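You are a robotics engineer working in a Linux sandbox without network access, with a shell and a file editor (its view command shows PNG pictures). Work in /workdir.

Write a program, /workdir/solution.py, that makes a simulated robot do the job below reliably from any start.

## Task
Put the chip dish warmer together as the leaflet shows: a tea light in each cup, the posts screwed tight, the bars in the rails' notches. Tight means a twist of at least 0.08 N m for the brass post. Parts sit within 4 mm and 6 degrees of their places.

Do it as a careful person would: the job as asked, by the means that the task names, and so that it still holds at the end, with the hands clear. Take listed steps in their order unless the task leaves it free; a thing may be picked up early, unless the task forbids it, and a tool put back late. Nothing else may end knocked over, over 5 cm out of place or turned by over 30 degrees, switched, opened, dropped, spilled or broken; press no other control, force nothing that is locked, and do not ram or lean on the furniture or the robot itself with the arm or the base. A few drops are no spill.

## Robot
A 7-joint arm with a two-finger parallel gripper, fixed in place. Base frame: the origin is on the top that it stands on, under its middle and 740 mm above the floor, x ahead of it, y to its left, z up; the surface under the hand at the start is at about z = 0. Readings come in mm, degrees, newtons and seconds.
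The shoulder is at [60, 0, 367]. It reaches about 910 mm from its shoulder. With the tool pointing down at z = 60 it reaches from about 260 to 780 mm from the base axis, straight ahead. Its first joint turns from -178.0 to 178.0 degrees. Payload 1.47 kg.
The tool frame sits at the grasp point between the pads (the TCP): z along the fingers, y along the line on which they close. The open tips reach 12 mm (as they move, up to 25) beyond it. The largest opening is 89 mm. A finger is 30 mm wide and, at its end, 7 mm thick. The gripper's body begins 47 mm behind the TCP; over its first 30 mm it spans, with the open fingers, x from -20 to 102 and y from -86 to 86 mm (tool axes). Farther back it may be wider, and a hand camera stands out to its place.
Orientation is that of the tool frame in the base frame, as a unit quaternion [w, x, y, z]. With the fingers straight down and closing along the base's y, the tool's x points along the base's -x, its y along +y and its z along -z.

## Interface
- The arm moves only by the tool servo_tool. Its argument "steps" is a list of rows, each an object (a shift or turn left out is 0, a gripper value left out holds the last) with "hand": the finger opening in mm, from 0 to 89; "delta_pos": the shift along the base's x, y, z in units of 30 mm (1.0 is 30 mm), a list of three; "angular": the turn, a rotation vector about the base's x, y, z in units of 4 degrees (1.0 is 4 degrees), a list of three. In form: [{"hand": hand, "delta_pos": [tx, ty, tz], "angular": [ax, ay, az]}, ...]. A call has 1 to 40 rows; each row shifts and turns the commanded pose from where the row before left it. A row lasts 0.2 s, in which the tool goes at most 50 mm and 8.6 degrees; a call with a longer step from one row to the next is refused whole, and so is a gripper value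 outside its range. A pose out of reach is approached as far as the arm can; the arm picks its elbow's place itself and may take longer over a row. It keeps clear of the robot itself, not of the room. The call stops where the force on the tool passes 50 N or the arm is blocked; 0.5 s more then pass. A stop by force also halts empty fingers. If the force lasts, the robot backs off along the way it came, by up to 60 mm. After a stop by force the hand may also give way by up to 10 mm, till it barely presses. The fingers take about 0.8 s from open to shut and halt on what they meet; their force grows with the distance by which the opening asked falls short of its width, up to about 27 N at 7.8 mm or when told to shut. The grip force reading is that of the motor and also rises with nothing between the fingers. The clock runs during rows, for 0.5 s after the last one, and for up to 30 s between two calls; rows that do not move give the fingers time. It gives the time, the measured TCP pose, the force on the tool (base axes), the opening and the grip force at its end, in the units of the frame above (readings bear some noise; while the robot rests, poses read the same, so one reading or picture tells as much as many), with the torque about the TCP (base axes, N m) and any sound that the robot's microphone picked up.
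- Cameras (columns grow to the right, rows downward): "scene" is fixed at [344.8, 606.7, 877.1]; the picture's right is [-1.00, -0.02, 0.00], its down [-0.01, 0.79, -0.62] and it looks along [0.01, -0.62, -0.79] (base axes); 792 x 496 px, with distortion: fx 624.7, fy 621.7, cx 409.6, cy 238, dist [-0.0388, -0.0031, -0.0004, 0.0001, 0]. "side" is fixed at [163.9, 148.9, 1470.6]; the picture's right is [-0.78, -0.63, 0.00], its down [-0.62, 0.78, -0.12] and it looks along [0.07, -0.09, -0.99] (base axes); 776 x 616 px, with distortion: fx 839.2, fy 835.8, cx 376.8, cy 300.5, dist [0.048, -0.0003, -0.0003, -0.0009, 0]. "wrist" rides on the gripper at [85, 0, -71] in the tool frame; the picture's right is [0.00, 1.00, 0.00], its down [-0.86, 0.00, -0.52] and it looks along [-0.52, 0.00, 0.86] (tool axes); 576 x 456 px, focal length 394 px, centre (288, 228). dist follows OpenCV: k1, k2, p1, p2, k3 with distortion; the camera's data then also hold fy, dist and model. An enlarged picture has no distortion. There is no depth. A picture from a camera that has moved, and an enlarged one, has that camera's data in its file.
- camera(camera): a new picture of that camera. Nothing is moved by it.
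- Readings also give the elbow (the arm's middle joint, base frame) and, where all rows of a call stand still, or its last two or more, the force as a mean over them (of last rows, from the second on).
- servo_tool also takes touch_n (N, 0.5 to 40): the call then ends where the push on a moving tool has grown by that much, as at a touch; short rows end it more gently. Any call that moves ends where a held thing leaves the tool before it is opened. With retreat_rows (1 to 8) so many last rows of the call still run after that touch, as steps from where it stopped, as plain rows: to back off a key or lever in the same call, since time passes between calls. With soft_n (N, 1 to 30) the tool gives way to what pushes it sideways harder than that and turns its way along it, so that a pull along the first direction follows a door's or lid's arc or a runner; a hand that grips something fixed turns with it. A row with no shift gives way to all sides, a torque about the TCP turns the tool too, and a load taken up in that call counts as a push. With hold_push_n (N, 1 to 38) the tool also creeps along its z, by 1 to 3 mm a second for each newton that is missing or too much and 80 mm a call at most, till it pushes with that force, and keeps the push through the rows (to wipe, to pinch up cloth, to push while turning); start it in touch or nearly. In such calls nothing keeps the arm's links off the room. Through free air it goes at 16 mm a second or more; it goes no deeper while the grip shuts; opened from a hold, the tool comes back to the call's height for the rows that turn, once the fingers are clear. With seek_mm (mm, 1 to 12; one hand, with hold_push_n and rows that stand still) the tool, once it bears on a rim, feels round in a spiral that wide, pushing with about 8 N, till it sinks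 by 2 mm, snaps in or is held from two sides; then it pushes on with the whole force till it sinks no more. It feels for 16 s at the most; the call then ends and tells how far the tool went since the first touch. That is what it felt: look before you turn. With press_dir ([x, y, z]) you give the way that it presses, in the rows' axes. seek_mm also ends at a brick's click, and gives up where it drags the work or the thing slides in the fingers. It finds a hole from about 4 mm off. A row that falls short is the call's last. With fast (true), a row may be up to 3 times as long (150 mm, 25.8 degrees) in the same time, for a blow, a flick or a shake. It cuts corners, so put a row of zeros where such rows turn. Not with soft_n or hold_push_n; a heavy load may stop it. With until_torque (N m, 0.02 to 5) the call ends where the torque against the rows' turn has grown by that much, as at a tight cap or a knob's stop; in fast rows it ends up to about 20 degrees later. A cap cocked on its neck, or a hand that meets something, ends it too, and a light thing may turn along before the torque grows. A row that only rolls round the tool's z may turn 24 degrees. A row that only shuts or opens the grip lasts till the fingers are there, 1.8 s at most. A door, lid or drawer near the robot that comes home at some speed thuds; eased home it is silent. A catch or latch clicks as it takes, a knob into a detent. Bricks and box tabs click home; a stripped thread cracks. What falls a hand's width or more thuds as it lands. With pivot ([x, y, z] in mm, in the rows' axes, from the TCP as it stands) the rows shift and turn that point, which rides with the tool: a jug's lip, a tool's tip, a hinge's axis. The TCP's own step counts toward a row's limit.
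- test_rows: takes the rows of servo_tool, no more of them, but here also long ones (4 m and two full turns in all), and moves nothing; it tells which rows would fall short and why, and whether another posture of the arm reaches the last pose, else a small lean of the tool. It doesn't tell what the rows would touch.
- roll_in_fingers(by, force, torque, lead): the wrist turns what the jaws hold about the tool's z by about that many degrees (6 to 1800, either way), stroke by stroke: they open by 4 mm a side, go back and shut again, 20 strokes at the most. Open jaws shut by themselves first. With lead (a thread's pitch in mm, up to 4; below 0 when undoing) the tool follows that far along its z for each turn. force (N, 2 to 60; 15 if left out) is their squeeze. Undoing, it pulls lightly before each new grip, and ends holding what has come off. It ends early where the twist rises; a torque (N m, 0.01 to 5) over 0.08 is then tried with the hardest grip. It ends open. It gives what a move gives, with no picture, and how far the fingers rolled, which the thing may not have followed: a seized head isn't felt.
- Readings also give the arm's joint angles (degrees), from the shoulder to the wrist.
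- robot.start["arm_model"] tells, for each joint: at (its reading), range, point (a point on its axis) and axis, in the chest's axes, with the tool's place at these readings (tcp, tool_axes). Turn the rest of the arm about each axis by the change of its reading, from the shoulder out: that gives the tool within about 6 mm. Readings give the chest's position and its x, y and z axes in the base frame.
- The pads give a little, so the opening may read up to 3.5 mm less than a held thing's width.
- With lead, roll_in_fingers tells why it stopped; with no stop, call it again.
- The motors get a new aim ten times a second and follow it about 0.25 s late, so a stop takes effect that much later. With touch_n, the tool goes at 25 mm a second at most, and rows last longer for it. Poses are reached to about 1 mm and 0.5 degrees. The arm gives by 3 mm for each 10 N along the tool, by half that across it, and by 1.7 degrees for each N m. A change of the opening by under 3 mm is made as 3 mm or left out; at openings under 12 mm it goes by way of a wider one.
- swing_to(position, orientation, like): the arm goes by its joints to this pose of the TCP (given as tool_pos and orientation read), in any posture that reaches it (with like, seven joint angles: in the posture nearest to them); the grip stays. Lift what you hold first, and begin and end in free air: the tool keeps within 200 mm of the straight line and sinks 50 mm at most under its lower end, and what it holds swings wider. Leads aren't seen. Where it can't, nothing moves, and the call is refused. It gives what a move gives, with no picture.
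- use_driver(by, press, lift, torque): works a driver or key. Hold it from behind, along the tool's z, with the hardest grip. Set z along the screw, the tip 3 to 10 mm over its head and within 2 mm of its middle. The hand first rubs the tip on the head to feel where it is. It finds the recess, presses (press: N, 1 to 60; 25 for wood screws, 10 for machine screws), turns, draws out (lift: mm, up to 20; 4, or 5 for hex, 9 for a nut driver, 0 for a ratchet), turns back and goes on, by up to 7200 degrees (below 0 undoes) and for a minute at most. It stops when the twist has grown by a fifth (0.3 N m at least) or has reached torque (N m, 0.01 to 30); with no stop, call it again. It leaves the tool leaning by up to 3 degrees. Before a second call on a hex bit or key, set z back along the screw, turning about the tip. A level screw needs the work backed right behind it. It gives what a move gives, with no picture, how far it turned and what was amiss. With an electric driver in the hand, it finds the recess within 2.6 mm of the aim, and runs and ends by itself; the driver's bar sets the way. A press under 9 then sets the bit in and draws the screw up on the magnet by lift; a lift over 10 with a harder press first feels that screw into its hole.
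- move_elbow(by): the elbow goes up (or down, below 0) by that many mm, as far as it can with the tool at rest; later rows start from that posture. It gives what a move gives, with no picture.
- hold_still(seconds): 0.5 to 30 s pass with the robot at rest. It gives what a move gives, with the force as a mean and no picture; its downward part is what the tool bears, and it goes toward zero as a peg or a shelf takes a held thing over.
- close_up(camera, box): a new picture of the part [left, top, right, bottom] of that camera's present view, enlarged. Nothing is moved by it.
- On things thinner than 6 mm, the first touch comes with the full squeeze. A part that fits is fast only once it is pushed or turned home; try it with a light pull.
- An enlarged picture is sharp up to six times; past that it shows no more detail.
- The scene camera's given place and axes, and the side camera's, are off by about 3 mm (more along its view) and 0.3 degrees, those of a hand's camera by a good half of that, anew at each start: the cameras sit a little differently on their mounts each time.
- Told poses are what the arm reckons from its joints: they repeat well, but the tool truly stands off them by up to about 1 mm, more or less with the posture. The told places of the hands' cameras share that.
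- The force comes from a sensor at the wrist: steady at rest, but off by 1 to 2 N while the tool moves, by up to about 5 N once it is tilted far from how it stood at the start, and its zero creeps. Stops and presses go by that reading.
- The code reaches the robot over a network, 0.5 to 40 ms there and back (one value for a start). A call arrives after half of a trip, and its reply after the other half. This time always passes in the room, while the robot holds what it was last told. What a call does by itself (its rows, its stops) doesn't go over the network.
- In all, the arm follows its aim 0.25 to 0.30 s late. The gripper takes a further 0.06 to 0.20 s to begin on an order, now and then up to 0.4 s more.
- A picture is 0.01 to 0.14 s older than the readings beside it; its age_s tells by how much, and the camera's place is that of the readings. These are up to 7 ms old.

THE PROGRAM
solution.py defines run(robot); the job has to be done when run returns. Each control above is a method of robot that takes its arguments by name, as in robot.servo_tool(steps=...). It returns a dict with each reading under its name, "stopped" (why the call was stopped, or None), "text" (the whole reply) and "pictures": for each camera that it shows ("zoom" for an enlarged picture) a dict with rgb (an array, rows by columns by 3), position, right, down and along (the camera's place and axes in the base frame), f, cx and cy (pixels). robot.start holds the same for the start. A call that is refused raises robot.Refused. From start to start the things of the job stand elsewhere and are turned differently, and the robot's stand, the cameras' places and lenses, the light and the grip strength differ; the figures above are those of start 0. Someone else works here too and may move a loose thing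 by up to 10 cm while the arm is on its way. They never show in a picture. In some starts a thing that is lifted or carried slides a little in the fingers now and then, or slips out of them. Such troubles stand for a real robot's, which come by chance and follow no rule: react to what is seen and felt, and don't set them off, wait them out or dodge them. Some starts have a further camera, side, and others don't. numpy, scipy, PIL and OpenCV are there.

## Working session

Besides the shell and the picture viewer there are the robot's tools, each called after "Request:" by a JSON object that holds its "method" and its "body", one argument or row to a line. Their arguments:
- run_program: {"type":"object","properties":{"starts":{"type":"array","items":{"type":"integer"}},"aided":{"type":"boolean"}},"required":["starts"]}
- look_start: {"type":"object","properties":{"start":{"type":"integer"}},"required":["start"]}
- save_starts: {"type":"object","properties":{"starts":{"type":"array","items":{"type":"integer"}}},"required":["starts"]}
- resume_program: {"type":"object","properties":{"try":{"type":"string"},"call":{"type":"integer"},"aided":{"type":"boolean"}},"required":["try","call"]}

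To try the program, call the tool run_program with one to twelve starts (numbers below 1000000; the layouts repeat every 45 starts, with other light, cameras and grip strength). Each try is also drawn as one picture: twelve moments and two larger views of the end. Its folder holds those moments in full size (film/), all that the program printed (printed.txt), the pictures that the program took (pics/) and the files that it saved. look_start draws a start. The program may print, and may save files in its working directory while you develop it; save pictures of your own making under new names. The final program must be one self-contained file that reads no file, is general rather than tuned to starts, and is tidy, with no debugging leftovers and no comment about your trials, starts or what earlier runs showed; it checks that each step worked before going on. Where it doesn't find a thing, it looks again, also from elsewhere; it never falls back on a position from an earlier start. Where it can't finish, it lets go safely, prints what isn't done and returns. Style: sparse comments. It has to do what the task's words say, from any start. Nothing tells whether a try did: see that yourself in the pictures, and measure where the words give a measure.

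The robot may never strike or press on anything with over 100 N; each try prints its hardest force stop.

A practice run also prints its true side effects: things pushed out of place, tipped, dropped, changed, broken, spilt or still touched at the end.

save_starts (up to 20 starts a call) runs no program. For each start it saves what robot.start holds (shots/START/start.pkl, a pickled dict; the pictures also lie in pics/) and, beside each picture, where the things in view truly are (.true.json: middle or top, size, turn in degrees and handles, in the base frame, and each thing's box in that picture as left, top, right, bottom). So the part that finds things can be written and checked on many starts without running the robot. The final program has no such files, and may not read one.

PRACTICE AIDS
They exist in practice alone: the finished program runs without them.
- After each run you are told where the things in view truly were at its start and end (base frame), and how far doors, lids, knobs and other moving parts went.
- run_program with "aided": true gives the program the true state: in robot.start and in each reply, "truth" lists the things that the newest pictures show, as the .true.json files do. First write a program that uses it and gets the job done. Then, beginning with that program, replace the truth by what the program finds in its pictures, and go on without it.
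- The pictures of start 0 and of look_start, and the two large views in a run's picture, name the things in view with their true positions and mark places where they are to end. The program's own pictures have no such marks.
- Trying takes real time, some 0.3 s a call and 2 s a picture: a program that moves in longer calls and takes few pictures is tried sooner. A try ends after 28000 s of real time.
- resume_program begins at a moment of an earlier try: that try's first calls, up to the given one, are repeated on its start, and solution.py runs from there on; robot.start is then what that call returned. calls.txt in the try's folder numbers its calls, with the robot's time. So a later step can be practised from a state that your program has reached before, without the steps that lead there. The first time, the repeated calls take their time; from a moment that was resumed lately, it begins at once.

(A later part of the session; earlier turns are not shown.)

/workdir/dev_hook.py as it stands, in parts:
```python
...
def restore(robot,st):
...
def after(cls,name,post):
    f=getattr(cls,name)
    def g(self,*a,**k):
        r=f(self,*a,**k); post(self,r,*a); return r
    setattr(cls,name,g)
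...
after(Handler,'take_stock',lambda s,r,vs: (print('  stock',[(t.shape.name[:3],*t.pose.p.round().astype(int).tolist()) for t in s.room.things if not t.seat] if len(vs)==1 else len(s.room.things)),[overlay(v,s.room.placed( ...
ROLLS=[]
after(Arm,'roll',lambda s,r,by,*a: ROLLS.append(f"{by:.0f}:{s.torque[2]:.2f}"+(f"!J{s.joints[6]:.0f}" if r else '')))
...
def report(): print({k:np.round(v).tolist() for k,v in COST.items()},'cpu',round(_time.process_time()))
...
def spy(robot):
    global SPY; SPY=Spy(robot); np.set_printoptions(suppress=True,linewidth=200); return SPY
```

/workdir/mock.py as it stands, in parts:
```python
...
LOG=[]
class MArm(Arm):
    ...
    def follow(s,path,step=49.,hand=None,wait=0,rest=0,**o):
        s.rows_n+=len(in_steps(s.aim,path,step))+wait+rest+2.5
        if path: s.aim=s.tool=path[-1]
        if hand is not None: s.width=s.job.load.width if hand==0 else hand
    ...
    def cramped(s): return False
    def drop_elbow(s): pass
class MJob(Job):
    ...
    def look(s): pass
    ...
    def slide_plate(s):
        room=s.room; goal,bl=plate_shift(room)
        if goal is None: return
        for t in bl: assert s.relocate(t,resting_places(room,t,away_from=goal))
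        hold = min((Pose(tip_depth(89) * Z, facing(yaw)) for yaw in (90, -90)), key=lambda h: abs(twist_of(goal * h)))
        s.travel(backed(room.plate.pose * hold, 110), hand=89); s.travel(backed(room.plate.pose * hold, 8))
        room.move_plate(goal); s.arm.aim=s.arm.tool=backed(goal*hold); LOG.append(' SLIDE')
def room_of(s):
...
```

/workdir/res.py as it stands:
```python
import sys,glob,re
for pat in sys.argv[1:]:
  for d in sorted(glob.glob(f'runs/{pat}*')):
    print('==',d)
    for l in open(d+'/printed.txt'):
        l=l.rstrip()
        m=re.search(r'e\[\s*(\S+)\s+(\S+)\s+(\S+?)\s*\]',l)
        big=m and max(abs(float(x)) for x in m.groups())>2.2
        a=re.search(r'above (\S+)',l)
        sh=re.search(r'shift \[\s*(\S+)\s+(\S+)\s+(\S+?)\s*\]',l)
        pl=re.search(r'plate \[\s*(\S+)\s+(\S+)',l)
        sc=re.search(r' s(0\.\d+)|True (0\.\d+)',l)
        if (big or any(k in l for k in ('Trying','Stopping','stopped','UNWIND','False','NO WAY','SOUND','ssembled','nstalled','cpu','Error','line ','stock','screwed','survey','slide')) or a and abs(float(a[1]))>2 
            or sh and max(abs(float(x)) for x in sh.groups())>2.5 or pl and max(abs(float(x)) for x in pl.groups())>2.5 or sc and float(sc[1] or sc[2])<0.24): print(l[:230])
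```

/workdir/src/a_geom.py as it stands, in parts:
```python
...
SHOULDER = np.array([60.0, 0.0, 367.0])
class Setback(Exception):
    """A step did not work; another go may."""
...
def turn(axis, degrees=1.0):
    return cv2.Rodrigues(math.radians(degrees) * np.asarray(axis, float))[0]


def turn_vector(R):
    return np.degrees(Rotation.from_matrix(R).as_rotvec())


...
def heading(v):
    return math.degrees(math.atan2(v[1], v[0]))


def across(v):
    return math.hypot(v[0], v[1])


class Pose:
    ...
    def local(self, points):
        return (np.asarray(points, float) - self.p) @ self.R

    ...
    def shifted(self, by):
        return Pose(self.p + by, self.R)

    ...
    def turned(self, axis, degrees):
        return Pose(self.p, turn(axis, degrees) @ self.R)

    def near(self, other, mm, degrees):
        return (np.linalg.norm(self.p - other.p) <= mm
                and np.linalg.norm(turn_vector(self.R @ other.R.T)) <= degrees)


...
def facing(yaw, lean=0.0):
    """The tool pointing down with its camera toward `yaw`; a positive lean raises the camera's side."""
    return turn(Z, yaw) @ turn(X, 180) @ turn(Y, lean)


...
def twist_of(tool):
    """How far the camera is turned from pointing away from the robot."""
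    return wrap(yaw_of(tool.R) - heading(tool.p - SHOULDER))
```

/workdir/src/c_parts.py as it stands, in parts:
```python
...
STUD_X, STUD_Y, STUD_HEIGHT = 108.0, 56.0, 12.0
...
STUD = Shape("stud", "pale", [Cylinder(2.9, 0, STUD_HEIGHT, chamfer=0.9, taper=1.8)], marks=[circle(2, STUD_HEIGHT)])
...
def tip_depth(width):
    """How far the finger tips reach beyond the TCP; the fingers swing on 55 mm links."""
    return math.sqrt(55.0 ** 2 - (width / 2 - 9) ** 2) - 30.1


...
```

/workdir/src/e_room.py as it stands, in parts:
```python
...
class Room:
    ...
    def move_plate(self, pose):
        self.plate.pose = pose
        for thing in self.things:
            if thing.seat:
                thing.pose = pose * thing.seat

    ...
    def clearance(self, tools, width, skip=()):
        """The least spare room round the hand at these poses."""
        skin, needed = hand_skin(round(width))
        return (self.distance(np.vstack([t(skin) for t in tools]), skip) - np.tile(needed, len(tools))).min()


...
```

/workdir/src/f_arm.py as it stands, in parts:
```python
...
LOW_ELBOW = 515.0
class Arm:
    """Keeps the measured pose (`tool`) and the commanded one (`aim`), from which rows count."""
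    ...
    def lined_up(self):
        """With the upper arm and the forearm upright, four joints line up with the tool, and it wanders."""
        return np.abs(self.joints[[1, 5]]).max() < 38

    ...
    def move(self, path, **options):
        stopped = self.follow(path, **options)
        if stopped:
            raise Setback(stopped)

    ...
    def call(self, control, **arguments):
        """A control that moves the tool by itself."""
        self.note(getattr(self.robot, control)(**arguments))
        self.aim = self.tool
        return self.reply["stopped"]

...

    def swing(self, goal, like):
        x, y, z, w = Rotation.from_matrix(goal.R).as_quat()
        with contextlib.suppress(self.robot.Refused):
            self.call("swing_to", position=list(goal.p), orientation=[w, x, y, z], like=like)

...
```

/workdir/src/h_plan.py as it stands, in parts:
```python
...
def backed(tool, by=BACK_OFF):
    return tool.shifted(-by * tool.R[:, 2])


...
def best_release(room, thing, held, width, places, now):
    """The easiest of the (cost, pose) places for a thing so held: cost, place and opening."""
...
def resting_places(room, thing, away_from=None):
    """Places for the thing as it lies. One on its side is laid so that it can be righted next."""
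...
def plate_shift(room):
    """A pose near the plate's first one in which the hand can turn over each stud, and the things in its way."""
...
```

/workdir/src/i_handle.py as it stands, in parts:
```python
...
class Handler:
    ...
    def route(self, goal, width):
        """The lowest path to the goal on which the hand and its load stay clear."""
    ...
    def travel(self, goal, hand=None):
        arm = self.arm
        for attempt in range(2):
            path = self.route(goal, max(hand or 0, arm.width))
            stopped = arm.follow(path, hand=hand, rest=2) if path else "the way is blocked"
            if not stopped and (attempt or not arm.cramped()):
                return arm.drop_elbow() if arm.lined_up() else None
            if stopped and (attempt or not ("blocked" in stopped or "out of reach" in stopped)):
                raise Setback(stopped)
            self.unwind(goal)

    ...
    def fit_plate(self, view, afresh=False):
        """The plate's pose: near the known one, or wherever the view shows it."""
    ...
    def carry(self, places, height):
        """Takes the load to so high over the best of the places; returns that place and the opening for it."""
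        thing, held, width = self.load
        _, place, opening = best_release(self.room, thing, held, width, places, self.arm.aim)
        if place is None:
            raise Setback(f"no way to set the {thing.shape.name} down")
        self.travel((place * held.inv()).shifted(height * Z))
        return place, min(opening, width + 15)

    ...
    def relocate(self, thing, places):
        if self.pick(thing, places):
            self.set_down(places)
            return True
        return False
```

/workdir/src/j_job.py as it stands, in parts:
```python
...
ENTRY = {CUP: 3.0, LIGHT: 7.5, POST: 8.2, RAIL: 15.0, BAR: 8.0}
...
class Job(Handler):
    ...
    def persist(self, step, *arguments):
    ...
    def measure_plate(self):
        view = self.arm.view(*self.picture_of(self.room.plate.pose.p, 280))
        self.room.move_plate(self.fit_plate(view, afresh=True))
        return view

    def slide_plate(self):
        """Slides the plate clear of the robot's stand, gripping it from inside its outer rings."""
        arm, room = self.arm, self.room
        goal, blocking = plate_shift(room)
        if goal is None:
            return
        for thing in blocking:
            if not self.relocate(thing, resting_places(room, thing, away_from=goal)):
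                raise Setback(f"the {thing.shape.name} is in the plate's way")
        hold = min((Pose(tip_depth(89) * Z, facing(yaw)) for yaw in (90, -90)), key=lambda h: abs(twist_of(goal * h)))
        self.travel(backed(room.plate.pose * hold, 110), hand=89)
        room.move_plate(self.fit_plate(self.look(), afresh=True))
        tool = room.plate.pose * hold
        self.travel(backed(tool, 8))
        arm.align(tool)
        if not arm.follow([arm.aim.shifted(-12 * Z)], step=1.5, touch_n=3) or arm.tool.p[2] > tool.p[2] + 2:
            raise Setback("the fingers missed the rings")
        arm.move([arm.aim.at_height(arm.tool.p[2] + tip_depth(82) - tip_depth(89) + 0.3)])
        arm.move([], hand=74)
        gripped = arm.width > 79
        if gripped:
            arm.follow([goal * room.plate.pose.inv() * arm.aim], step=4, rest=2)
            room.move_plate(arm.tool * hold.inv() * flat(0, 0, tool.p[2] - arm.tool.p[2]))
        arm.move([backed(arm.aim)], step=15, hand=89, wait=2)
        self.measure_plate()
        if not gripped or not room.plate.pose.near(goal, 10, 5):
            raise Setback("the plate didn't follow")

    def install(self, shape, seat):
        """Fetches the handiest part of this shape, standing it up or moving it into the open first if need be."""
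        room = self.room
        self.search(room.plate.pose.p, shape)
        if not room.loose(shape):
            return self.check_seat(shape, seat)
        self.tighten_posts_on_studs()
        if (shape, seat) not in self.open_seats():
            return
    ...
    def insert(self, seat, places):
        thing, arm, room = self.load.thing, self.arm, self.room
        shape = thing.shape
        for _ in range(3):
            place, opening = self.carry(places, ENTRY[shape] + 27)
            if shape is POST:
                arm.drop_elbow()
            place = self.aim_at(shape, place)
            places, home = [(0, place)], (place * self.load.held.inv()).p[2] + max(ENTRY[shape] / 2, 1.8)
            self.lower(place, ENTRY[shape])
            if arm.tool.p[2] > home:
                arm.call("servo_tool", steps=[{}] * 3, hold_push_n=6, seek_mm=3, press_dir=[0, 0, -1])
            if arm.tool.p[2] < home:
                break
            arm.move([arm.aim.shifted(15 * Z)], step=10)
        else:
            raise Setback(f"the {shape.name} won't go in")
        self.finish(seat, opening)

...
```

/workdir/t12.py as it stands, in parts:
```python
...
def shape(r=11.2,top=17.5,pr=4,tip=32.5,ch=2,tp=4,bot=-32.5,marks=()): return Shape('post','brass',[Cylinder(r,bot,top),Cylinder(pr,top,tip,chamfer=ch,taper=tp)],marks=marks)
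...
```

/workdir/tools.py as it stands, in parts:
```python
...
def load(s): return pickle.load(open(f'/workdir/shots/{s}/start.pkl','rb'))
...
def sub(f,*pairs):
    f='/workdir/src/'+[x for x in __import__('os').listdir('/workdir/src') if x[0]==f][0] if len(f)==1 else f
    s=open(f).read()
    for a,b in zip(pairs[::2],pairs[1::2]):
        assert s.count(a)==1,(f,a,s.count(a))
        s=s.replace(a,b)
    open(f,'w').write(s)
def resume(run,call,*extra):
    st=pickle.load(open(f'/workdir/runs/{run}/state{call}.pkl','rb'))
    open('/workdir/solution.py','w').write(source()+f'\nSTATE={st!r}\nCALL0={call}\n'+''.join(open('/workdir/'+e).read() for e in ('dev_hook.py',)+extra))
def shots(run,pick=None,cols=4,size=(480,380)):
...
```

View /workdir/runs/031_start53/film.png

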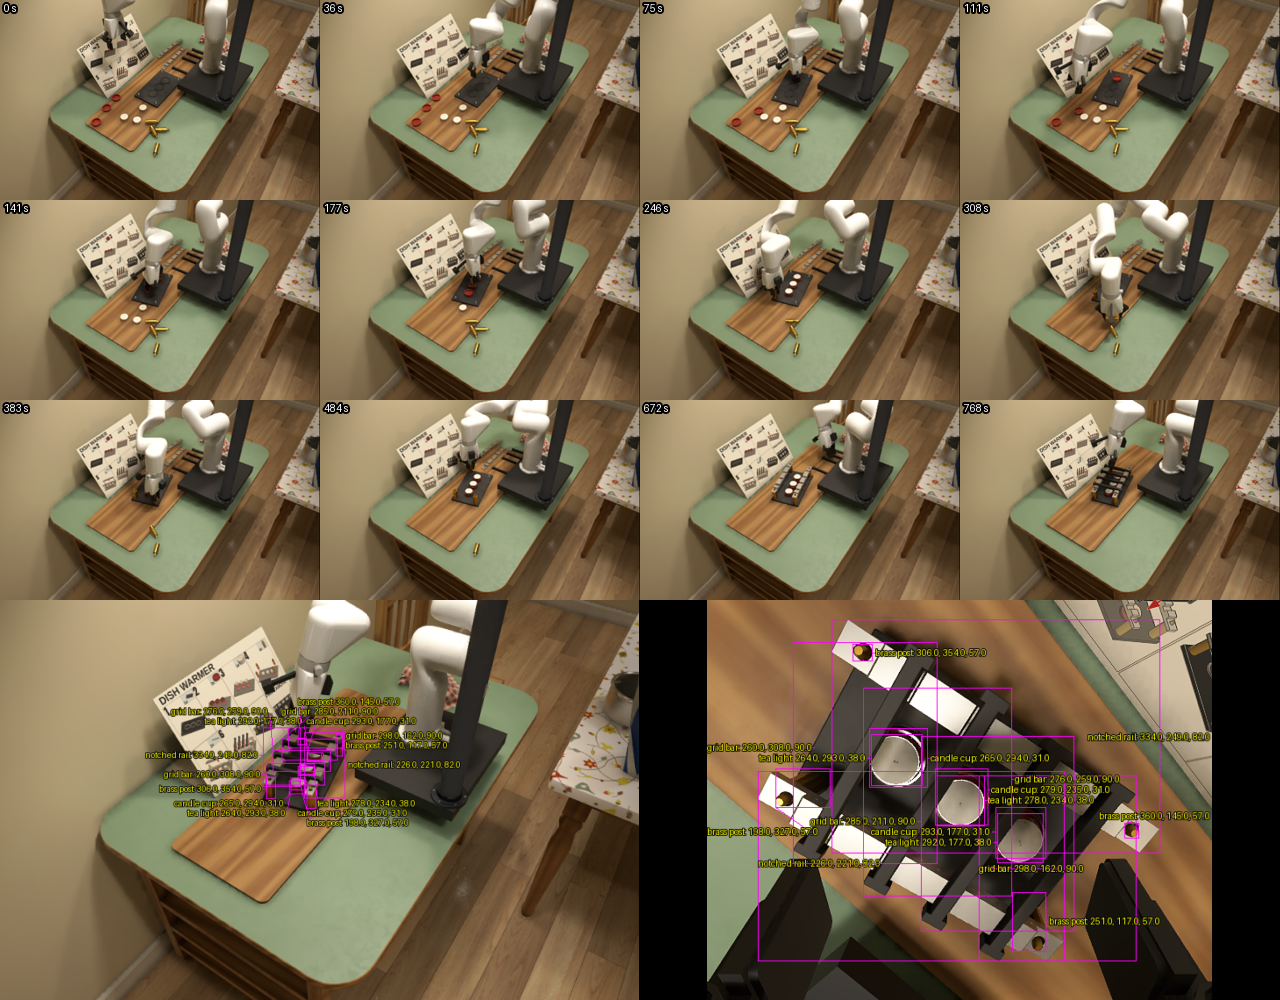

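```bash
cd /workdir && cat runs/031_start53/printed.txt | cut -c1-200
```

```text
  #11 plate [ 3.5  0.2 -0.2] 0.03 s0.44 f0.98
  stock 16
-- #11 t=14 survey
  #13 plate [ 0.4  0.4 -0.1] -0.04 s0.44 f0.99
  #24 plate [-0.2 -0.3 -0.2] -0.14 s0.44 f0.99
-- #24 t=52 slide_plate
Trying again: the cup is not where it was.
  #31 plate [-0.4  0.1 -0.1] 0.14 s0.42 f0.99
  stock [('rai', 399, -122, 18), ('rai', 322, -50, 18), ('bar', 205, -133, 18), ('bar', 205, 35, 18), ('bar', 201, -200, 9), ('bar', 204, -77, 18), ('pos', 100, 478, 11), ('pos', 140, 434, 21), ('pos'
-- #31 t=59 recover
  #33 refit cup e[ 0.1 -0.1 -0. ] tilt 0/0 s0.50 f0.91
  #35 picked cup at [388. 490.  17.] lean 0 twist 4 w 46.0 Fz -0.1
  #37 load cup shift [-0.4  0.   0.1] [-0. -0. -0.] e[-0.4  0.2 -0.3] tilt 0/0 w 46.0 s0.54 f0.99
  #37 plate [ 0.2 -0.3  0. ] -0.39 s0.51 f0.99
  #42 above 1.8 F [ 0.   0.1 -0.5] J [ 12.  16.  15. 160. -40.   6.  23.]
  #45 seated cup True 0.53 [0.  1.9 0.9] [0.1 0.6 0.2] e[ 1.2  0.8 -0.6] tilt 1/0
-- #45 t=94 insert
  #47 refit cup e[-0.2  0.  -0. ] tilt 0/0 s0.52 f0.95
  #50 picked cup at [323. 471.  17.] lean -0 twist -46 w 46.0 Fz -0.3
Trying again: no way to set the cup down.
  #58 plate [-0.1  0.7 -0.2] 0.21 s0.44 f0.98
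  stock [('rai', 399, -122, 18), ('rai', 322, -50, 18), ('bar', 205, -133, 18), ('bar', 205, 35, 18), ('bar', 201, -200, 9), ('bar', 204, -77, 18), ('pos', 100, 478, 11), ('pos', 140, 434, 21), ('pos'
-- #58 t=113 recover
  #60 refit cup e[-0.7 -0.2 -0.1] tilt 0/0 s0.51 f0.95
  #63 picked cup at [323. 471.  17.] lean -0 twist -46 w 46.0 Fz -0.4
  #65 load cup shift [-1.   0.  -0.2] [ 0.  -0.1 -0. ] e[-0.6 -0.2 -0.7] tilt 1/1 w 46.0 s0.51 f0.97
  #65 plate [-0.5 -0.1 -0. ] -0.13 s0.48 f0.98
  #68 above 1.5 F [-0.1 -0.7  1.4] J [ -6.  26.  41. 151. -62.  19.  20.]
  #70 seated cup True 0.52 [ 0.4 -0.5  0.6] [0.3 0.9 0.1] e[-0.2 -0.8 -0.8] tilt 1/0
-- #70 t=131 insert
  #72 refit cup e[ 0.1 -0.1 -0. ] tilt 0/0 s0.46 f0.78
  #75 picked cup at [367. 587.  17.] lean 10 twist -2 w 46.0 Fz -0.3
  #77 load cup shift [-0.2  0.   0.2] [ 0. -0. -0.] e[-0.1 -0.1 -0.1] tilt 1/1 w 46.0 s0.51 f0.98
  #77 plate [ 0.6  0.3 -0.1] 0.03 s0.46 f0.99
  #81 above 1.1 F [ 0.  -0.3  0.7] J [ 16.  25.  24. 148. -84.   6.  62.]
  #83 seated cup True 0.51 [ 0.1 -0.1  0.6] [ 0.4  1.1 -0.1] e[-0.7 -0.2 -0.9] tilt 1/0
-- #83 t=148 insert
  #85 refit tea light e[0.6 0.7 1.1] tilt 1/0 s0.73 f1.00
  #88 picked tea light at [271. 491.  21.] lean -1 twist -7 w 37.6 Fz -0.3
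  #90 load tea light shift [0.2 0.1 0.2] [-0.   0.2  0. ] e[1.5 0.4 0.8] tilt 1/0 w 37.6 s0.54 f0.69
  #90 plate [-0.1 -0.5  0. ] -0.0 s0.51 f0.99
  #95 above -0.7 F [ 0.1 -0.5  1.9] J [ -7.  15.  33. 160. -47.  11.  41.]
  #97 seated tea light True 0.65 [0.1 2.3 1.6] [-0.5 -0.2 -0. ] e[ 2.   0.6 -1.3] tilt 1/0
-- #97 t=166 insert
  #99 refit tea light e[0.3 0.8 1.3] tilt 1/0 s0.76 f1.00
  #102 picked tea light at [207. 471.  21.] lean -1 twist 2 w 37.9 Fz -0.1
  #104 load tea light shift [ 0.5 -0.   0.4] [-0.   1.7 -0. ] e[1.  1.2 1.4] tilt 1/1 w 37.9 s0.48 f0.32
  #104 plate [-1.   0.3  0. ] 0.03 s0.54 f0.99
  #109 above 0.2 F [-0.2 -0.3  1.1] J [ -5.  22.  43. 152. -51.  21.  25.]
  #111 seated tea light True 0.67 [0.2 1.1 1.4] [-0.2  0.3 -0.2] e[ 0.9  0.6 -1.3] tilt 1/0
-- #111 t=185 insert
  #113 refit tea light e[ 0.2  0.5 -0.4] tilt 0/0 s0.68 f0.99
  #116 picked tea light at [231. 391.  20.] lean 0 twist -6 w 37.9 Fz -0.2
  #118 load tea light shift [-0.2  0.  -0.1] [ 0.  -0.1 -0. ] e[-0.1  0.3  0.5] tilt 1/1 w 37.9 s0.48 f0.34
  #118 plate [ 0.2 -0.   0.1] -0.05 s0.39 f0.99
  #123 above -0.7 F [ 0.  -0.1  0.9] J [  6.  26.  40. 147. -52.  20.  34.]
  #125 seated tea light True 0.68 [0.7 0.  1.3] [ 0.2  0.9 -0.1] e[ 0.8 -0.1 -1.2] tilt 1/0
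-- #125 t=202 insert
  #127 refit post e[-0.5 -0.3 -0.3] tilt 90/90 s0.48 f0.91
  #130 picked post at [ 78. 439.  11.] lean 55 twist -52 w 21.6 Fz -1.6
  #132 load post shift [0.  0.1 0.1] [-0. -0.  0.] e[-0.3  0.3  0.4] tilt 1/1 w 21.6 s0.75 f0.86
  #135 above -0.1 F [ 0.2 -0.6  0.2] J [ 31.  63.  46.  92. -35.  80.  30.]
-- #136 t=220 set down
  #140 refit post e[-0.2  0.4 -0.5] tilt 0/0 s0.50 f0.93
  #142 picked post at [205. 399.  43.] lean 0 twist 5 w 22.1 Fz -1.4
  #144 load post shift [-0.1  0.   0. ] [ 0. -0. -0.] e[-0.8 -0.3 -0.5] tilt 0/1 w 22.1 s0.52 f0.88
  #144 plate [ 0.2  0.4 -0. ] 0.33 s0.25 f0.99
  #149 above 0.8 F [ 0.6  0.2 -2.5] J [-14.  58.  68. 130. -75.  54.  43.]
  #163 screwed True -163:0.00 240:0.02 -238:-0.01 240:0.02 -240:0.00 240:0.03 -241:0.00 240:0.02 -240:0.00 240:-0.10!J-10 6:0.08 6:0.14 6:0.34 37:0.00 [-16.  59.  69. 130. -76.  56.  43.]
  #165 seated post True 0.49 [0.7 0.1 1.3] [-1.  -0.3 -0.3] e[ 0.  -1.3 -1.8] tilt 1/0
-- #165 t=292 insert
  #167 refit post e[ 0.1 -0.1 -4.4] tilt 106/90 s0.66 f0.96
  #167 NO WAY post at [143. 431.  17.] lean 55 twist -48 w 36.8 Fz 0.1
  #169 refit post e[-0.5 -0.4 -0.2] tilt 90/90 s0.54 f0.95
  #171 refit post e[-0.1 -0.1 -0. ] tilt 90/90 s0.66 f0.97
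  #173 picked post at [143. 431.  21.] lean -0 twist 47 w 64.8 Fz -1.6
Trying again: no way to set the post down.
  #176 load post shift [ 0.7 -0.  -0. ] [ 0. -0. -0.] e[-0.8  0.1 -0.3] tilt 90/90 w 64.8 s0.70 f0.96
  #178 above 0.4 F [ 0.2 -0.2  0.1] J [  5.  69.  66. 126. -85.  58.   4.]
-- #179 t=316 set down
  #184 plate [ 1.2 -0.3 -0.1] -0.17 s0.45 f0.99
  stock [('rai', 399, -122, 18), ('rai', 322, -50, 18), ('bar', 205, -133, 18), ('bar', 205, 35, 18), ('bar', 201, -200, 9), ('bar', 204, -77, 18), ('pos', 182, 424, 21), ('pos', 38, 550, 11), ('pos',
-- #184 t=321 recover
  #186 refit post e[ 0.   0.4 -0.3] tilt 90/90 s0.54 f0.95
  #188 picked post at [182. 424.  21.] lean 55 twist -43 w 21.6 Fz -1.4
  #190 load post shift [-0.7  0.  -0.2] [ 0.  0. -0.] e[-0.  -0.4  0.2] tilt 0/0 w 21.1 s0.68 f0.88
  #192 above 0.1 F [ 0.2 -0.4  0.1] J [ 20.  81.  69.  96. -56.  91.  47.]
-- #193 t=338 set down
  #195 refit post e[ 0.   0.  -0.5] tilt 0/0 s0.52 f0.93
  #200 picked post at [155. 399.  42.] lean -0 twist -2 w 22.1 Fz -1.7
  #202 load post shift [-0.8  0.  -0.3] [0.  0.2 0. ] e[-0.8 -0.5 -0. ] tilt 1/1 w 22.1 s0.45 f0.87
  #202 plate [0. 0. 0.] 0.12 s0.32 f0.99
  #207 above -0.7 F [-0.1  0.1 -2.5] J [-18.  66.  77. 144. -86.  64.  62.]
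  #221 screwed True -182:0.01 240:0.02 -240:0.01 240:0.01 -240:0.02 240:0.02 -240:0.01 240:0.02 -240:0.00 240:-0.10!J-16 6:0.13 6:0.14 6:0.19 60:0.01 [-20.  69.  77. 144. -87.  66.  62.]
  #223 seated post True 0.48 [ 0.  -0.1  0.5] [-0.6  0.1 -0.1] e[-0.2  0.3 -0.8] tilt 1/0
-- #223 t=408 insert
  #225 refit post e[-0.9 -0.6 -0.3] tilt 104/104 s0.47 f0.93
  #227 picked post at [ 99. 478.  15.] lean 64 twist -114 w 22.1 Fz -1.3
  #229 load post shift [0.4 0.1 0.2] [ 0. -0. -0.] e[0.  0.1 0.4] tilt 0/0 w 22.1 s0.64 f0.84
  #231 above 0.2 F [ 0.  -0.4  0. ] J [ 11.  94.  78.  95. -59.  96.  64.]
-- #232 t=428 set down
  #234 refit post e[-0.8 -0.1 -0.5] tilt 0/0 s0.50 f0.94
  #239 picked post at [154. 399.  43.] lean -0 twist -2 w 22.1 Fz -1.4
  #241 load post shift [ 0.2 -0.   0.1] [-0.1  0.   0. ] e[-0.6  0.1  0. ] tilt 0/1 w 22.1 s0.50 f0.89
  #241 plate [ 0.1  0.1 -0. ] -0.24 s0.33 f0.99
  #246 above 0.7 F [ 0.4 -0.1 -2.9] J [-67.  83.  81. 148. -94.  79.  51.]
  #261 screwed True -171:0.00 240:0.00 -240:0.01 240:0.00 -240:0.01 240:0.00 -240:0.01 240:0.02 -240:0.00 240:-0.09!J-15 6:0.09 6:0.10 6:0.15 6:0.18 42:0.00 [-68.  85.  81. 148. -94.  80.  51.]
  #263 seated post True 0.46 [-0.2  1.   0.9] [-0.7 -0.3 -0. ] e[ 0.8  0.8 -1.8] tilt 1/0
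-- #263 t=501 insert
  #265 refit post e[-0.5 -0.1 -0.2] tilt 90/90 s0.50 f0.92
  #267 picked post at [ 38. 550.  11.] lean 0 twist 21 w 21.6 Fz -1.5
  #269 load post shift [ 0.4 -0.   0.1] [-0.  0. -0.] e[-0.5 -0.4  0.5] tilt 90/90 w 21.6 s0.45 f0.83
  #271 above 0.4 F [-0.1  0.  -1.2] J [  1.  88.  77. 128. -97.  79.  38.]
-- #272 t=519 set down
  #274 refit post e[-0.1 -0.6 -0.1] tilt 90/90 s0.47 f0.91
  #276 picked post at [155. 429.  21.] lean -30 twist 14 w 21.1 Fz -1.4
  #278 load post shift [ 0.6 -0.1  0.1] [-0.  -0.1 -0. ] e[-0.7 -0.4 -0.4] tilt 0/1 w 21.1 s0.42 f0.96
  #280 above 0.3 F [ 0.  -0.7  0.4] J [  26.   84.   59.  148. -147.  119.  143.]
-- #281 t=535 set down
  #283 refit post e[-0.7 -0.4 -0.5] tilt 0/0 s0.50 f0.94
  #288 picked post at [154. 399.  43.] lean 0 twist -1 w 22.1 Fz -1.4
  #292 load post shift [-0.3  0.   0. ] [-0. -0.  0.] e[-0.5  0.1 -0.3] tilt 1/1 w 22.1 s0.52 f0.92
  #292 plate [-0.5 -0.4 -0. ] -0.09 s0.51 f0.99
  #297 above 0.3 F [-0.8  0.  -1.4] J [ 116.  -11. -104.  172.  -62.   12.   44.]
  #311 screwed True -164:0.02 240:0.00 -222:0.01 240:-0.01 -245:0.01 240:0.03 -248:0.01 240:0.02 -248:0.02 240:-0.02!J12 6:0.14 6:0.15 6:0.32 14:0.01 [ 106.  -30. -100.  169.  -81.   30.   44.]
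  #313 seated post True 0.46 [0.1 1.1 0.4] [-0.9  0.2  0.2] e[ 1.7  0.4 -0.7] tilt 1/0
-- #313 t=614 insert
  #315 refit rail e[0.5 0.1 0. ] tilt 0/0 s0.46 f0.73
  #317 picked rail at [ 399. -122.   18.] lean -0 twist -74 w 22.1 Fz -2.0
  #319 load rail shift [-0.1 -0.  -0.1] [-0.  -0.3  0.1] e[0.4 0.  0.1] tilt 1/1 w 22.1 s0.39 f0.93
  #319 plate [-0.  0.  0.] -0.03 s0.68 f0.98
  #323 above 1.7 F [ 0.7 -0.8 -1.1] J [ 148.  -34. -112.  144.  -58.   38.  -21.]
  #325 seated rail True 0.42 [1.  0.2 1.7] [-0.2 -0.1 -0.1] e[ 0.4 -1.1 -1.4] tilt 1/0
-- #325 t=641 insert
  #327 refit rail e[ 0.4  0.1 -0. ] tilt 0/0 s0.51 f0.94
  #329 picked rail at [323. -50.  18.] lean -0 twist -79 w 22.1 Fz -2.1
  #331 load rail shift [ 0.1 -0.   0. ] [ 0.  -0.3 -0.1] e[ 0.3 -0.8 -0.1] tilt 1/1 w 22.1 s0.46 f0.91
  #331 plate [-0.5 -0.1  0. ] -0.08 s0.71 f0.99
  #334 above 0.7 F [-0.3 -0.7 -2. ] J [131. -46. -95. 160. -75.  48.  -1.]
  #336 seated rail True 0.50 [0.1 0.4 0.3] [-0.7 -0.  -0. ] e[ 0.2 -0.3 -0.2] tilt 1/0
-- #336 t=668 insert
  #338 refit bar e[-0.   0.1 -0.3] tilt 0/0 s0.55 f0.98
  #340 picked bar at [205. -77.  18.] lean -20 twist 27 w 10.0 Fz -2.2
  #342 load bar shift [0.2 0.1 0.1] [ 0.  -0.1  0. ] e[-0.1 -0.5  0. ] tilt 1/1 w 10.0 s0.36 f0.99
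  #342 plate [0.2 1.3 0. ] -0.07 s0.68 f0.95
  #347 above 1.6 F [-0.1 -0.5 -0.8] J [ 145.  -31. -110.  143.  -28.   50.   46.]
  #349 seated bar True 0.31 [ 1.1 -1.2  1. ] [-0.   0.2 -0.2] e[ 0.4 -0.8 -1. ] tilt 1/0
-- #349 t=689 insert
  #351 refit bar e[ 0.  -0.1 -0.2] tilt 0/0 s0.52 f0.98
  #353 picked bar at [ 205. -133.   18.] lean -10 twist 42 w 10.0 Fz -2.1
  #355 load bar shift [ 0.1 -0.1  0.1] [-0.  -0.1 -0. ] e[-0.5 -0.  -0.2] tilt 1/1 w 10.0 s0.51 f0.98
  #355 plate [ 0.  -0.2  0. ] -0.03 s0.64 f0.98
  #360 above 6.7 F [-0.1 -0.8 -2.4] J [ 99.  12. -50. 147.  26.  37.  14.]
  #361 servo_tool stopped: stopped in row 3: it sank and bears again, or is held from two sides; the commanded pose is now the measured o [-0.6, 0.8, -2.2]
  #363 seated bar True 0.32 [-1.7  1.3  0.2] [0.2 0.1 0.2] e[-2.7  0.7 -1. ] tilt 1/0
-- #363 t=717 insert
  #365 refit bar e[ 0.  -0.2 -0.3] tilt 0/0 s0.55 f0.97
  #367 picked bar at [205.  35.  18.] lean -20 twist -15 w 10.0 Fz -2.0
  #369 load bar shift [0.4 0.1 0. ] [ 0. -0.  0.] e[-0.1  0.3 -0.6] tilt 1/1 w 10.0 s0.39 f0.99
  #369 plate [ 0.5 -0.4 -0. ] -0.03 s0.67 f0.97
  #374 above 1.5 F [ 0.1 -0.7 -2. ] J [ 89.  11. -56. 149.  22.  46.   0.]
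  #376 seated bar True 0.32 [0.1 0.9 0.6] [-0.2  0.6 -0.4] e[ 0.1  1.4 -1. ] tilt 1/0
-- #376 t=739 insert
  #378 refit bar e[ 0.3 -0.2  0. ] tilt 90/90 s0.62 f0.97
  #380 picked bar at [ 202. -200.    9.] lean -20 twist 63 w 16.1 Fz -2.1
  #382 load bar shift [0.1 0.1 0.4] [ 0.2 -0.6  0.5] e[ 0.1 -0.1  0. ] tilt 20/20 w 16.1 s0.30 f1.00
  #382 plate [0.  0.6 0. ] 0.01 s0.70 f0.97
  #387 above -0.3 F [ 0.  -0.8 -1.9] J [108.  82. -57.  77.  25. 115.  40.]
  #389 seated bar True 0.39 [0.  0.4 1.2] [ 0.1  0.4 -0. ] e[ 0.6  0.6 -1.1] tilt 1/0
-- #389 t=762 insert
  #391 plate [-0.3 -0.7  0. ] 0.21 s0.43 f0.99
  #391 seated bar True 0.34 [ 1.8  1.8 -1.6] [0.6 2.6 0.1] e[-2.5  1.  -1. ] tilt 1/0
  #391 seated bar True 0.48 [0.6 1.3 0.4] [ 1.9  0.1 -0.7] e[ 0.5  1.2 -1. ] tilt 1/0
  #391 seated bar True 0.41 [ 1.8 -0.   0.5] [-0.2  0.2  0. ] e[ 1.1  0.5 -1.1] tilt 1/0
  #391 seated bar True 0.39 [1.6 1.  0.2] [ 1.2  0.2 -0.5] e[ 1.   0.6 -1. ] tilt 1/0
All assembled.
{'camera': [79.0, 0.0, 83.0], 'servo_tool': [311.0, 764.0, 1269.0], 'move_elbow': [2.0, 3.0, 3.0]} cpu 50
```

```bash
cd /workdir && sed -n '286,300p' runs/031_start53/calls.txt | cut -c1-250; grep -n elbow runs/031_start53/calls.txt | cut -c1-200; cat start0/pics/000_scene.json | head -c 1500; ls start0/pics; python3 -c "
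import json
d=json.load(open('shots/0/pics/000_scene.true.json')); print({k:(v if k!='things' else len(v)) for k,v in d.items()}); print(d['things'][0]); print(set(t['name'] for t in d['things']))"
```

```text
286 543.3 s servo_tool
287 544.0 s servo_tool
288 546.0 s servo_tool
289 551.1 s servo_tool
290 553.4 s move_elbow
291 554.2 s servo_tool
292 554.2 s camera
293 555.8 s servo_tool
294 556.5 s servo_tool
295 557.3 s servo_tool
296 558.0 s servo_tool
297 560.2 s servo_tool
298 563.2 s servo_tool
299 569.5 s servo_tool
300 573.4 s servo_tool
138:138 223.4 s move_elbow
290:290 553.4 s move_elbow
{"position": [344.8, 606.7, 877.1], "right": [-0.9999, -0.017, 0.0], "down": [-0.0134, 0.7858, -0.6183], "along": [0.0105, -0.6182, -0.7859], "f": 624.7, "cx": 409.6, "cy": 238.0, "fy": 621.7, "dist": [-0.0388, -0.0031, -0.0004, 0.0001, 0], "model": "radial", "age_s": 0.1}000_scene.json
000_scene.png
000_side.json
000_side.png
000_wrist.json
000_wrist.png
{'time_s': 0.0, 'things': 16}
{'name': 'candle cup', 'centre': [620.0, 124.0, 15.0], 'size': [46.0, 46.0, 14.0], 'yaw': -32.0, 'tilt': 24, 'foot_top_z': [-3.0, 33.0], 'box': [226, 318, 257, 348]}
{'candle cup', 'notched rail', 'grid bar', 'brass post', 'tea light'}
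```

View /workdir/start0/pics/000_scene.png

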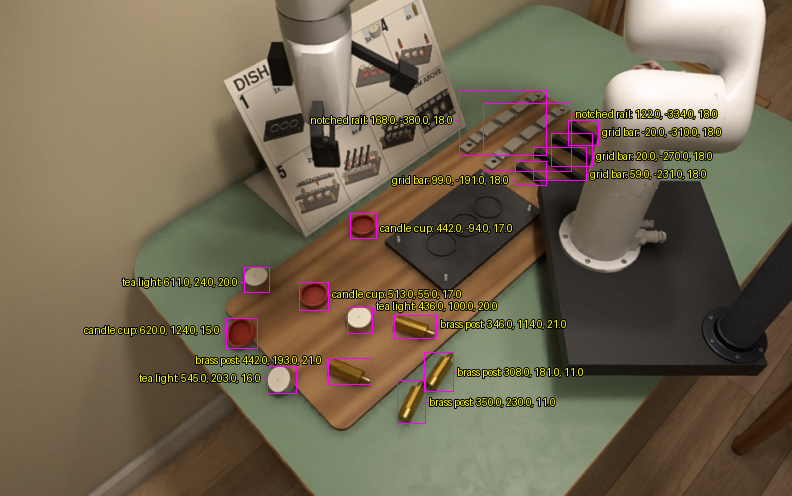

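```bash
cd /workdir && python3 - <<'EOF'
from tools import *
s=open('src/j_job.py').read()
a=s.index('    def slide_plate(self):'); b=s.index('    def install(self')
s=s[:a]+'''    def slide_plate(self):
        """Drags the plate clear of the robot's stand, by one of its far studs and then the other."""
        room = self.room
        goal, blocking = plate_shift(room)
        if goal is None:
            return
        for thing in blocking:
            if not self.relocate(thing, resting_places(room, thing, away_from=goal)):
                raise Setback(f"the {thing.shape.name} is in the plate's way")
        for _ in range(6):
            left, stud = max((across(goal(stud) - room.plate.pose(stud)), stud)
                             for stud in ((-STUD_X, -STUD_Y, 0), (STUD_X, -STUD_Y, 0)))
            if left < 4:
                return
            self.drag(stud, goal(stud))
            self.measure_plate()
        raise Setback("the plate doesn't follow")

    def drag(self, stud, target):
        """Pinches the stud, with the fingers closing along its way, and takes it to the target."""
        arm, room, width = self.arm, self.room, 2 * STUD.solids[0].radius
        way, height = heading(target - room.plate.pose(stud)), (tip_depth(width) + 2) * Z
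        tool = min((Pose(room.plate.pose(stud) + height, facing(way + side)) for side in (90, -90)), key=strain)
        self.travel(backed(tool), hand=width + 22)
        room.move_plate(self.fit_plate(self.look()))
        tool = Pose(room.plate.pose(stud) + height, tool.R)
        arm.move([backed(tool, 18), tool], step=5, touch_n=6)
        arm.move([], hand=0)
        if abs(arm.width - width) < 3.6:
            arm.follow([Pose((*target[:2], tool.p[2]), tool.R)], step=4, rest=2)
        arm.move([backed(arm.aim)], step=15, hand=width + 22, wait=2)

'''+s[b:]
open('src/j_job.py','w').write(s)
sub('j','max(ENTRY[shape] / 2, 1.8)','max(ENTRY[shape] / 2, 2.2)')
sub('i','''                return arm.drop_elbow() if arm.lined_up() else None
''','''                return arm.settle()
''','best_release(self.room, thing, held, width, places, self.arm.aim)','best_release(self.room, thing, held.shifted(1.5 * Z), width, places, self.arm.aim)')
sub('f','''    def swing(self''','''    def settle(self):
        """In free air: gets out of a posture in which the tool wanders, and makes sure that it is at the aim."""
        if self.lined_up():
            self.drop_elbow()
        if not self.tool.near(self.aim, 2, 1.2):
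            goal, self.aim = self.aim, self.tool
            self.move([goal], rest=2)

    def swing(self''')
sub('mock.py','''        hold = min((Pose(tip_depth(89) * Z, facing(yaw)) for yaw in (90, -90)), key=lambda h: abs(twist_of(goal * h)))
        s.travel(backed(room.plate.pose * hold, 110), hand=89); s.travel(backed(room.plate.pose * hold, 8))
        room.move_plate(goal); s.arm.aim=s.arm.tool=backed(goal*hold); LOG.append(' SLIDE')''','''        for stud in ((-STUD_X,-STUD_Y,0),(STUD_X,-STUD_Y,0)):
            way=heading(goal(stud)-room.plate.pose(stud))
            tool=min((Pose(room.plate.pose(stud)+26.7*Z,facing(way+side)) for side in (90,-90)),key=strain)
            s.travel(backed(tool),hand=28); LOG.append(f' drag({across(goal(stud)-room.plate.pose(stud)):.0f},t{twist_of(tool):.0f},c{room.clearance([tool,Pose((*goal(stud)[:2],tool.p[2]),tool.R)],28,[room.plate]):.0f})')
        room.move_plate(goal); LOG.append(' SLIDE')''','    def drop_elbow(s): pass','    def settle(s): pass\n    def drop_elbow(s): pass')
sub('dev_hook.py',"ROLLS=[]","""_de=Arm.drop_elbow
def _drop(s):
    j,e=np.round(s.joints),s.reply['elbow'][2]; _de(s)
    if e>LOW_ELBOW+15: print(f'  #{SPY.n} elbow {e:.0f}->{s.reply["elbow"][2]:.0f}',j,np.round(s.joints))
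Arm.drop_elbow=_drop
_st=Arm.settle
def _settle(s):
    if not s.tool.near(s.aim,2,1.2): print(f'  #{SPY.n} RESYNC',(s.tool.p-s.aim.p).round(1),turn_vector(s.tool.R@s.aim.R.T).round(1),np.round(s.joints))
    _st(s)
Arm.settle=_settle
after(Job,'drag',lambda s,r,*a: print(f'  #{SPY.n} dragged',a))
ROLLS=[]""")
sub('res.py',"'slide')","'slide','RESYNC','elbow','dragged')")
EOF
for s in 0 1 8 23; do python3 mock.py $s | cut -c1-220; done
cat > dev_g.py <<'EOF'
def run(robot):
    job=restore(spy(robot),STATE)
    f=job.arm.follow
    def g(path,**k):
        r=f(path,**k)
        if k.get('step') in (4,5) or k.get('hand')==0: print('   ',k,job.arm.tool.p.round(1),job.arm.aim.p.round(1),job.arm.width,job.arm.force,job.arm.torque)
        return r
    job.arm.follow=g
    goal,_=plate_shift(job.room); print('goal',job.room.board.local(goal.p),heading(goal.R[:,0])-heading(job.room.board.R[:,0]))
    job.persist(job.slide_plate)
    p=job.room.plate.pose; print('end',job.room.board.local(p.p),heading(p.R[:,0])-heading(job.room.board.R[:,0])); report()
EOF
python3 -c "
from tools import *
resume('031_start46',14,'dev_g.py')"
```

```text
0 ok 16 12s rows 263s picks 25 unwinds 0  drag(81,t-57,c15) drag(23,t-31,c15) SLIDE cup(l0,t3)>l0,t0,o15 cup(l0,t14)>l0,t51,o15 cup(l0,t8)>l0,t40,o15 tea(l0,t-2)>l0,t-5,o15 tea(l0,t-8)>l0,t-7,o15 tea(l0,t0)>l0,t-3,o15 po
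1 ok 16 12s rows 266s picks 25 unwinds 0  drag(61,t-45,c15) drag(30,t-61,c2) SLIDE cup(l0,t3)>l0,t2,o15 cup(l0,t-6)>l0,t-50,o15 cup(l0,t5)>l0,t46,o15 tea(l0,t0)>l0,t-3,o15 tea(l0,t-4)>l0,t4,o15 tea(l0,t4)>l0,t-13,o15 pos
8 ok 16 12s rows 270s picks 24 unwinds 0  drag(72,t-82,c15) drag(31,t-62,c15) SLIDE cup(l0,t-6)>l0,t-4,o15 cup(l0,t4)>l0,t20,o15 cup(l10,t-2)>l10,t11,o15 tea(l0,t2)>l0,t-0,o15 tea(l0,t9)>l0,t14,o15 tea(l0,t-7)>l0,t5,o15 
23 ok 16 13s rows 270s picks 24 unwinds 0  drag(80,t-69,c15) drag(20,t-40,c1) SLIDE cup(l0,t-3)>l0,t-5,o15 cup(l0,t37)>l0,t38,o15 cup(l0,t8)>l0,t36,o15 tea(l0,t-5)>l0,t-6,o15 tea(l0,t6)>l0,t-1,o15 tea(l0,t-11)>l0,t-16,o1
```

Request:
{"method": "resume_program", "body": {
  "try": "031_start46",
  "call": 14,
  "aided": true
}}

```text
start 46: the program ran to its end; ended at 74 s after 28 calls; force stops 0; side effects: none; picture: runs/035_start46/film.png
truly, at the start (base frame, mm): candle cup middle [603.0, 59.0, 17.0], turned 80.0 degrees; tea light middle [516.0, 156.0, 18.0], turned -169.0 degrees; candle cup middle [509.0, -37.0, 17.0], turned 135.0 degrees; tea light middle [554.0, -3.0, 20.0], turned 46.0 degrees; candle cup middle [414.0, -112.0, 17.0], turned 71.0 degrees; tea light middle [481.0, 81.0, 20.0], turned 119.0 degrees; notched rail middle [132.0, -415.0, 18.0], turned -135.0 degrees; notched rail middle [87.0, -370.0, 18.0], turned -135.0 degrees; grid bar middle [64.0, -226.0, 18.0], turned -135.0 degrees; grid bar middle [24.0, -266.0, 18.0], turned -135.0 degrees; grid bar middle [-15.0, -305.0, 18.0], turned -135.0 degrees; grid bar middle [-55.0, -345.0, 18.0], turned -135.0 degrees; brass post middle [389.0, 279.0, 11.0], turned 156.0 degrees; brass post middle [316.0, 89.0, 21.0],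 turned 75.0 degrees; brass post middle [309.0, 195.0, 11.0], turned -23.0 degrees; brass post middle [271.0, 154.0, 11.0], turned -98.0 degrees
truly, at the end (base frame, mm): candle cup middle [603.0, 59.0, 17.0], turned 80.0 degrees; tea light middle [517.0, 156.0, 18.0], turned -169.0 degrees; candle cup middle [509.0, -37.0, 17.0], turned 135.0 degrees; tea light middle [554.0, -3.0, 20.0], turned 46.0 degrees; candle cup middle [414.0, -112.0, 17.0], turned 71.0 degrees; tea light middle [481.0, 81.0, 20.0], turned 119.0 degrees; notched rail middle [132.0, -415.0, 18.0], turned -135.0 degrees; notched rail middle [87.0, -370.0, 18.0], turned -135.0 degrees; grid bar middle [64.0, -226.0, 18.0], turned -135.0 degrees; grid bar middle [24.0, -266.0, 18.0], turned -135.0 degrees; grid bar middle [-15.0, -306.0, 18.0], turned -135.0 degrees; grid bar middle [-55.0, -345.0, 18.0], turned -135.0 degrees; brass post middle [389.0, 279.0, 11.0], turned 156.0 degrees; brass post middle [316.0, 89.0, 21.0], turned 75.0 degrees; brass post middle [309.0, 195.0, 11.0], turned -23.0 degrees; brass post middle [271.0, 154.0, 11.0], turned -98.0 degrees
goal [ 10.06365668 -38.71434056  13.9972372 ] 10.0
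  #17 elbow 660->660 [-80.  -0.  18. 168.   1.  12.  51.] [-85.  -0.  24. 168.   2.  12.  51.]
  #18 plate [-0.7 -0.8 -0. ] 0.03 s0.37 f1.00
    {'step': 5, 'touch_n': 6} [ 189.9 -244.1   50.4] [ 190.2 -243.1   50.4] 27.6 [0.  0.  0.2] [0.   0.01 0.  ]
    {'hand': 0} [ 189.2 -243.9   50.2] [ 190.2 -243.1   50.4] 5.6 [-2.4  0.7  0. ] [ 0.01  0.03 -0.06]
    {'step': 4, 'rest': 2} [ 243.9 -265.4   49.8] [ 245.4 -266.5   50.4] 5.6 [-3.9  3.5  2.9] [0.1  0.04 0.05]
  #22 dragged ((-108.0, -56.0, 0), array([ 245.43719058, -266.49762316,   23.99866751]))
  #24 plate [  8.  -29.7  -0.2] 14.13 s0.39 f0.99
  #27 elbow 656->524 [-38.   4.  22. 162.  -7.  14. -56.] [-110.   56.   81.  155.  -81.   56.   -7.]
  #28 plate [0.8 0.9 0. ] -0.19 s0.37 f0.99
    {'step': 5, 'touch_n': 6} [355.  -75.6  50. ] [355.7 -76.3  50.2] 27.3 [ 0.  -0.1  0. ] [0.01 0.   0.  ]
    {'hand': 0} [356.7 -77.4  50.3] [355.7 -76.3  50.2] 5.6 [ 3.1 -2.1  0.1] [-0.03 -0.01  0.  ]
    {'step': 4, 'rest': 2} [363.2 -83.7  50. ] [368.  -88.6  50.2] 5.6 [-9.3  5.1  3.9] [ 0.04  0.16 -0.07]
  #32 dragged ((108.0, -56.0, 0), array([368.0008212 , -88.63768849,  24.00805943]))
  #34 plate [-1.2 -4.  -0.1] -1.93 s0.39 f0.99
  #36 plate [0.9 0.3 0. ] -0.1 s0.37 f0.99
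    {'step': 5, 'touch_n': 6} [361.3 -81.8  50.7] [361.  -82.3  50.1] 27.3 [ 0.1 -0.1 -0.1] [0.01 0.02 0.  ]
    {'hand': 0} [362.5 -83.   50.9] [361.  -82.3  50.1] 5.6 [ 2.6 -1.7 -0.1] [-0.01 -0.03  0.  ]
    {'step': 4, 'rest': 2} [366.9 -87.5  50.8] [368.  -88.6  50.1] 5.6 [-3.   0.8  1.6] [ 0.03  0.09 -0.06]
  #40 dragged ((108.0, -56.0, 0), array([368.0008212 , -88.63768849,  24.00805943]))
  #42 plate [-1.5 -3.5 -0. ] -1.23 s0.38 f0.99
-- #42 t=74 slide_plate
end [  7.76154802 -36.98846808  13.48866671] 10.71326149457299
{'servo_tool': [20.0, 48.0, 67.0], 'move_elbow': [2.0, 4.0, 4.0], 'camera': [6.0, 0.0, 8.0]} cpu 3
```

```bash
cd /workdir && cat > dev_g.py <<'EOF'
def run(robot):
    job=restore(spy(robot),STATE); arm=job.arm; arm.aim=arm.tool
    def show(l): print(l,arm.reply['time'],np.round(arm.joints),arm.reply['elbow'],arm.tool.p.round(1),arm.reply['text'].split('\n')[-1][:150])
    show('start'); home=arm.aim
    arm.call('move_elbow',by=-145); show('1')
    arm.call('move_elbow',by=-145); show('2')
    side=turn(Z,heading(home.p-SHOULDER))@Y
    arm.move([home.turned(side,8)]); show('tilt')
    arm.call('move_elbow',by=min(-20,515-arm.reply['elbow'][2])); show('3')
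    arm.move([home]); show('back')
    # does it stay low while going round?
    for az,r,z in ((-20,230,110),(20,400,120),(-40,230,110),(-100,350,100),(-40,230,110)):
        g=Pose(SHOULDER*[1,1,0]+turn(Z,az)@X*r+z*Z,facing(az)); arm.follow(job.route(g,60) or [],rest=2); show((az,r))
EOF
python3 -c "
from tools import *
resume('031_start46',14,'dev_g.py')"; sed -n 14,18p runs/035_start46/calls.txt
```

```text
14 22.4 s camera
15 25.4 s servo_tool
16 27.3 s move_elbow
17 28.0 s servo_tool
18 28.0 s camera
```

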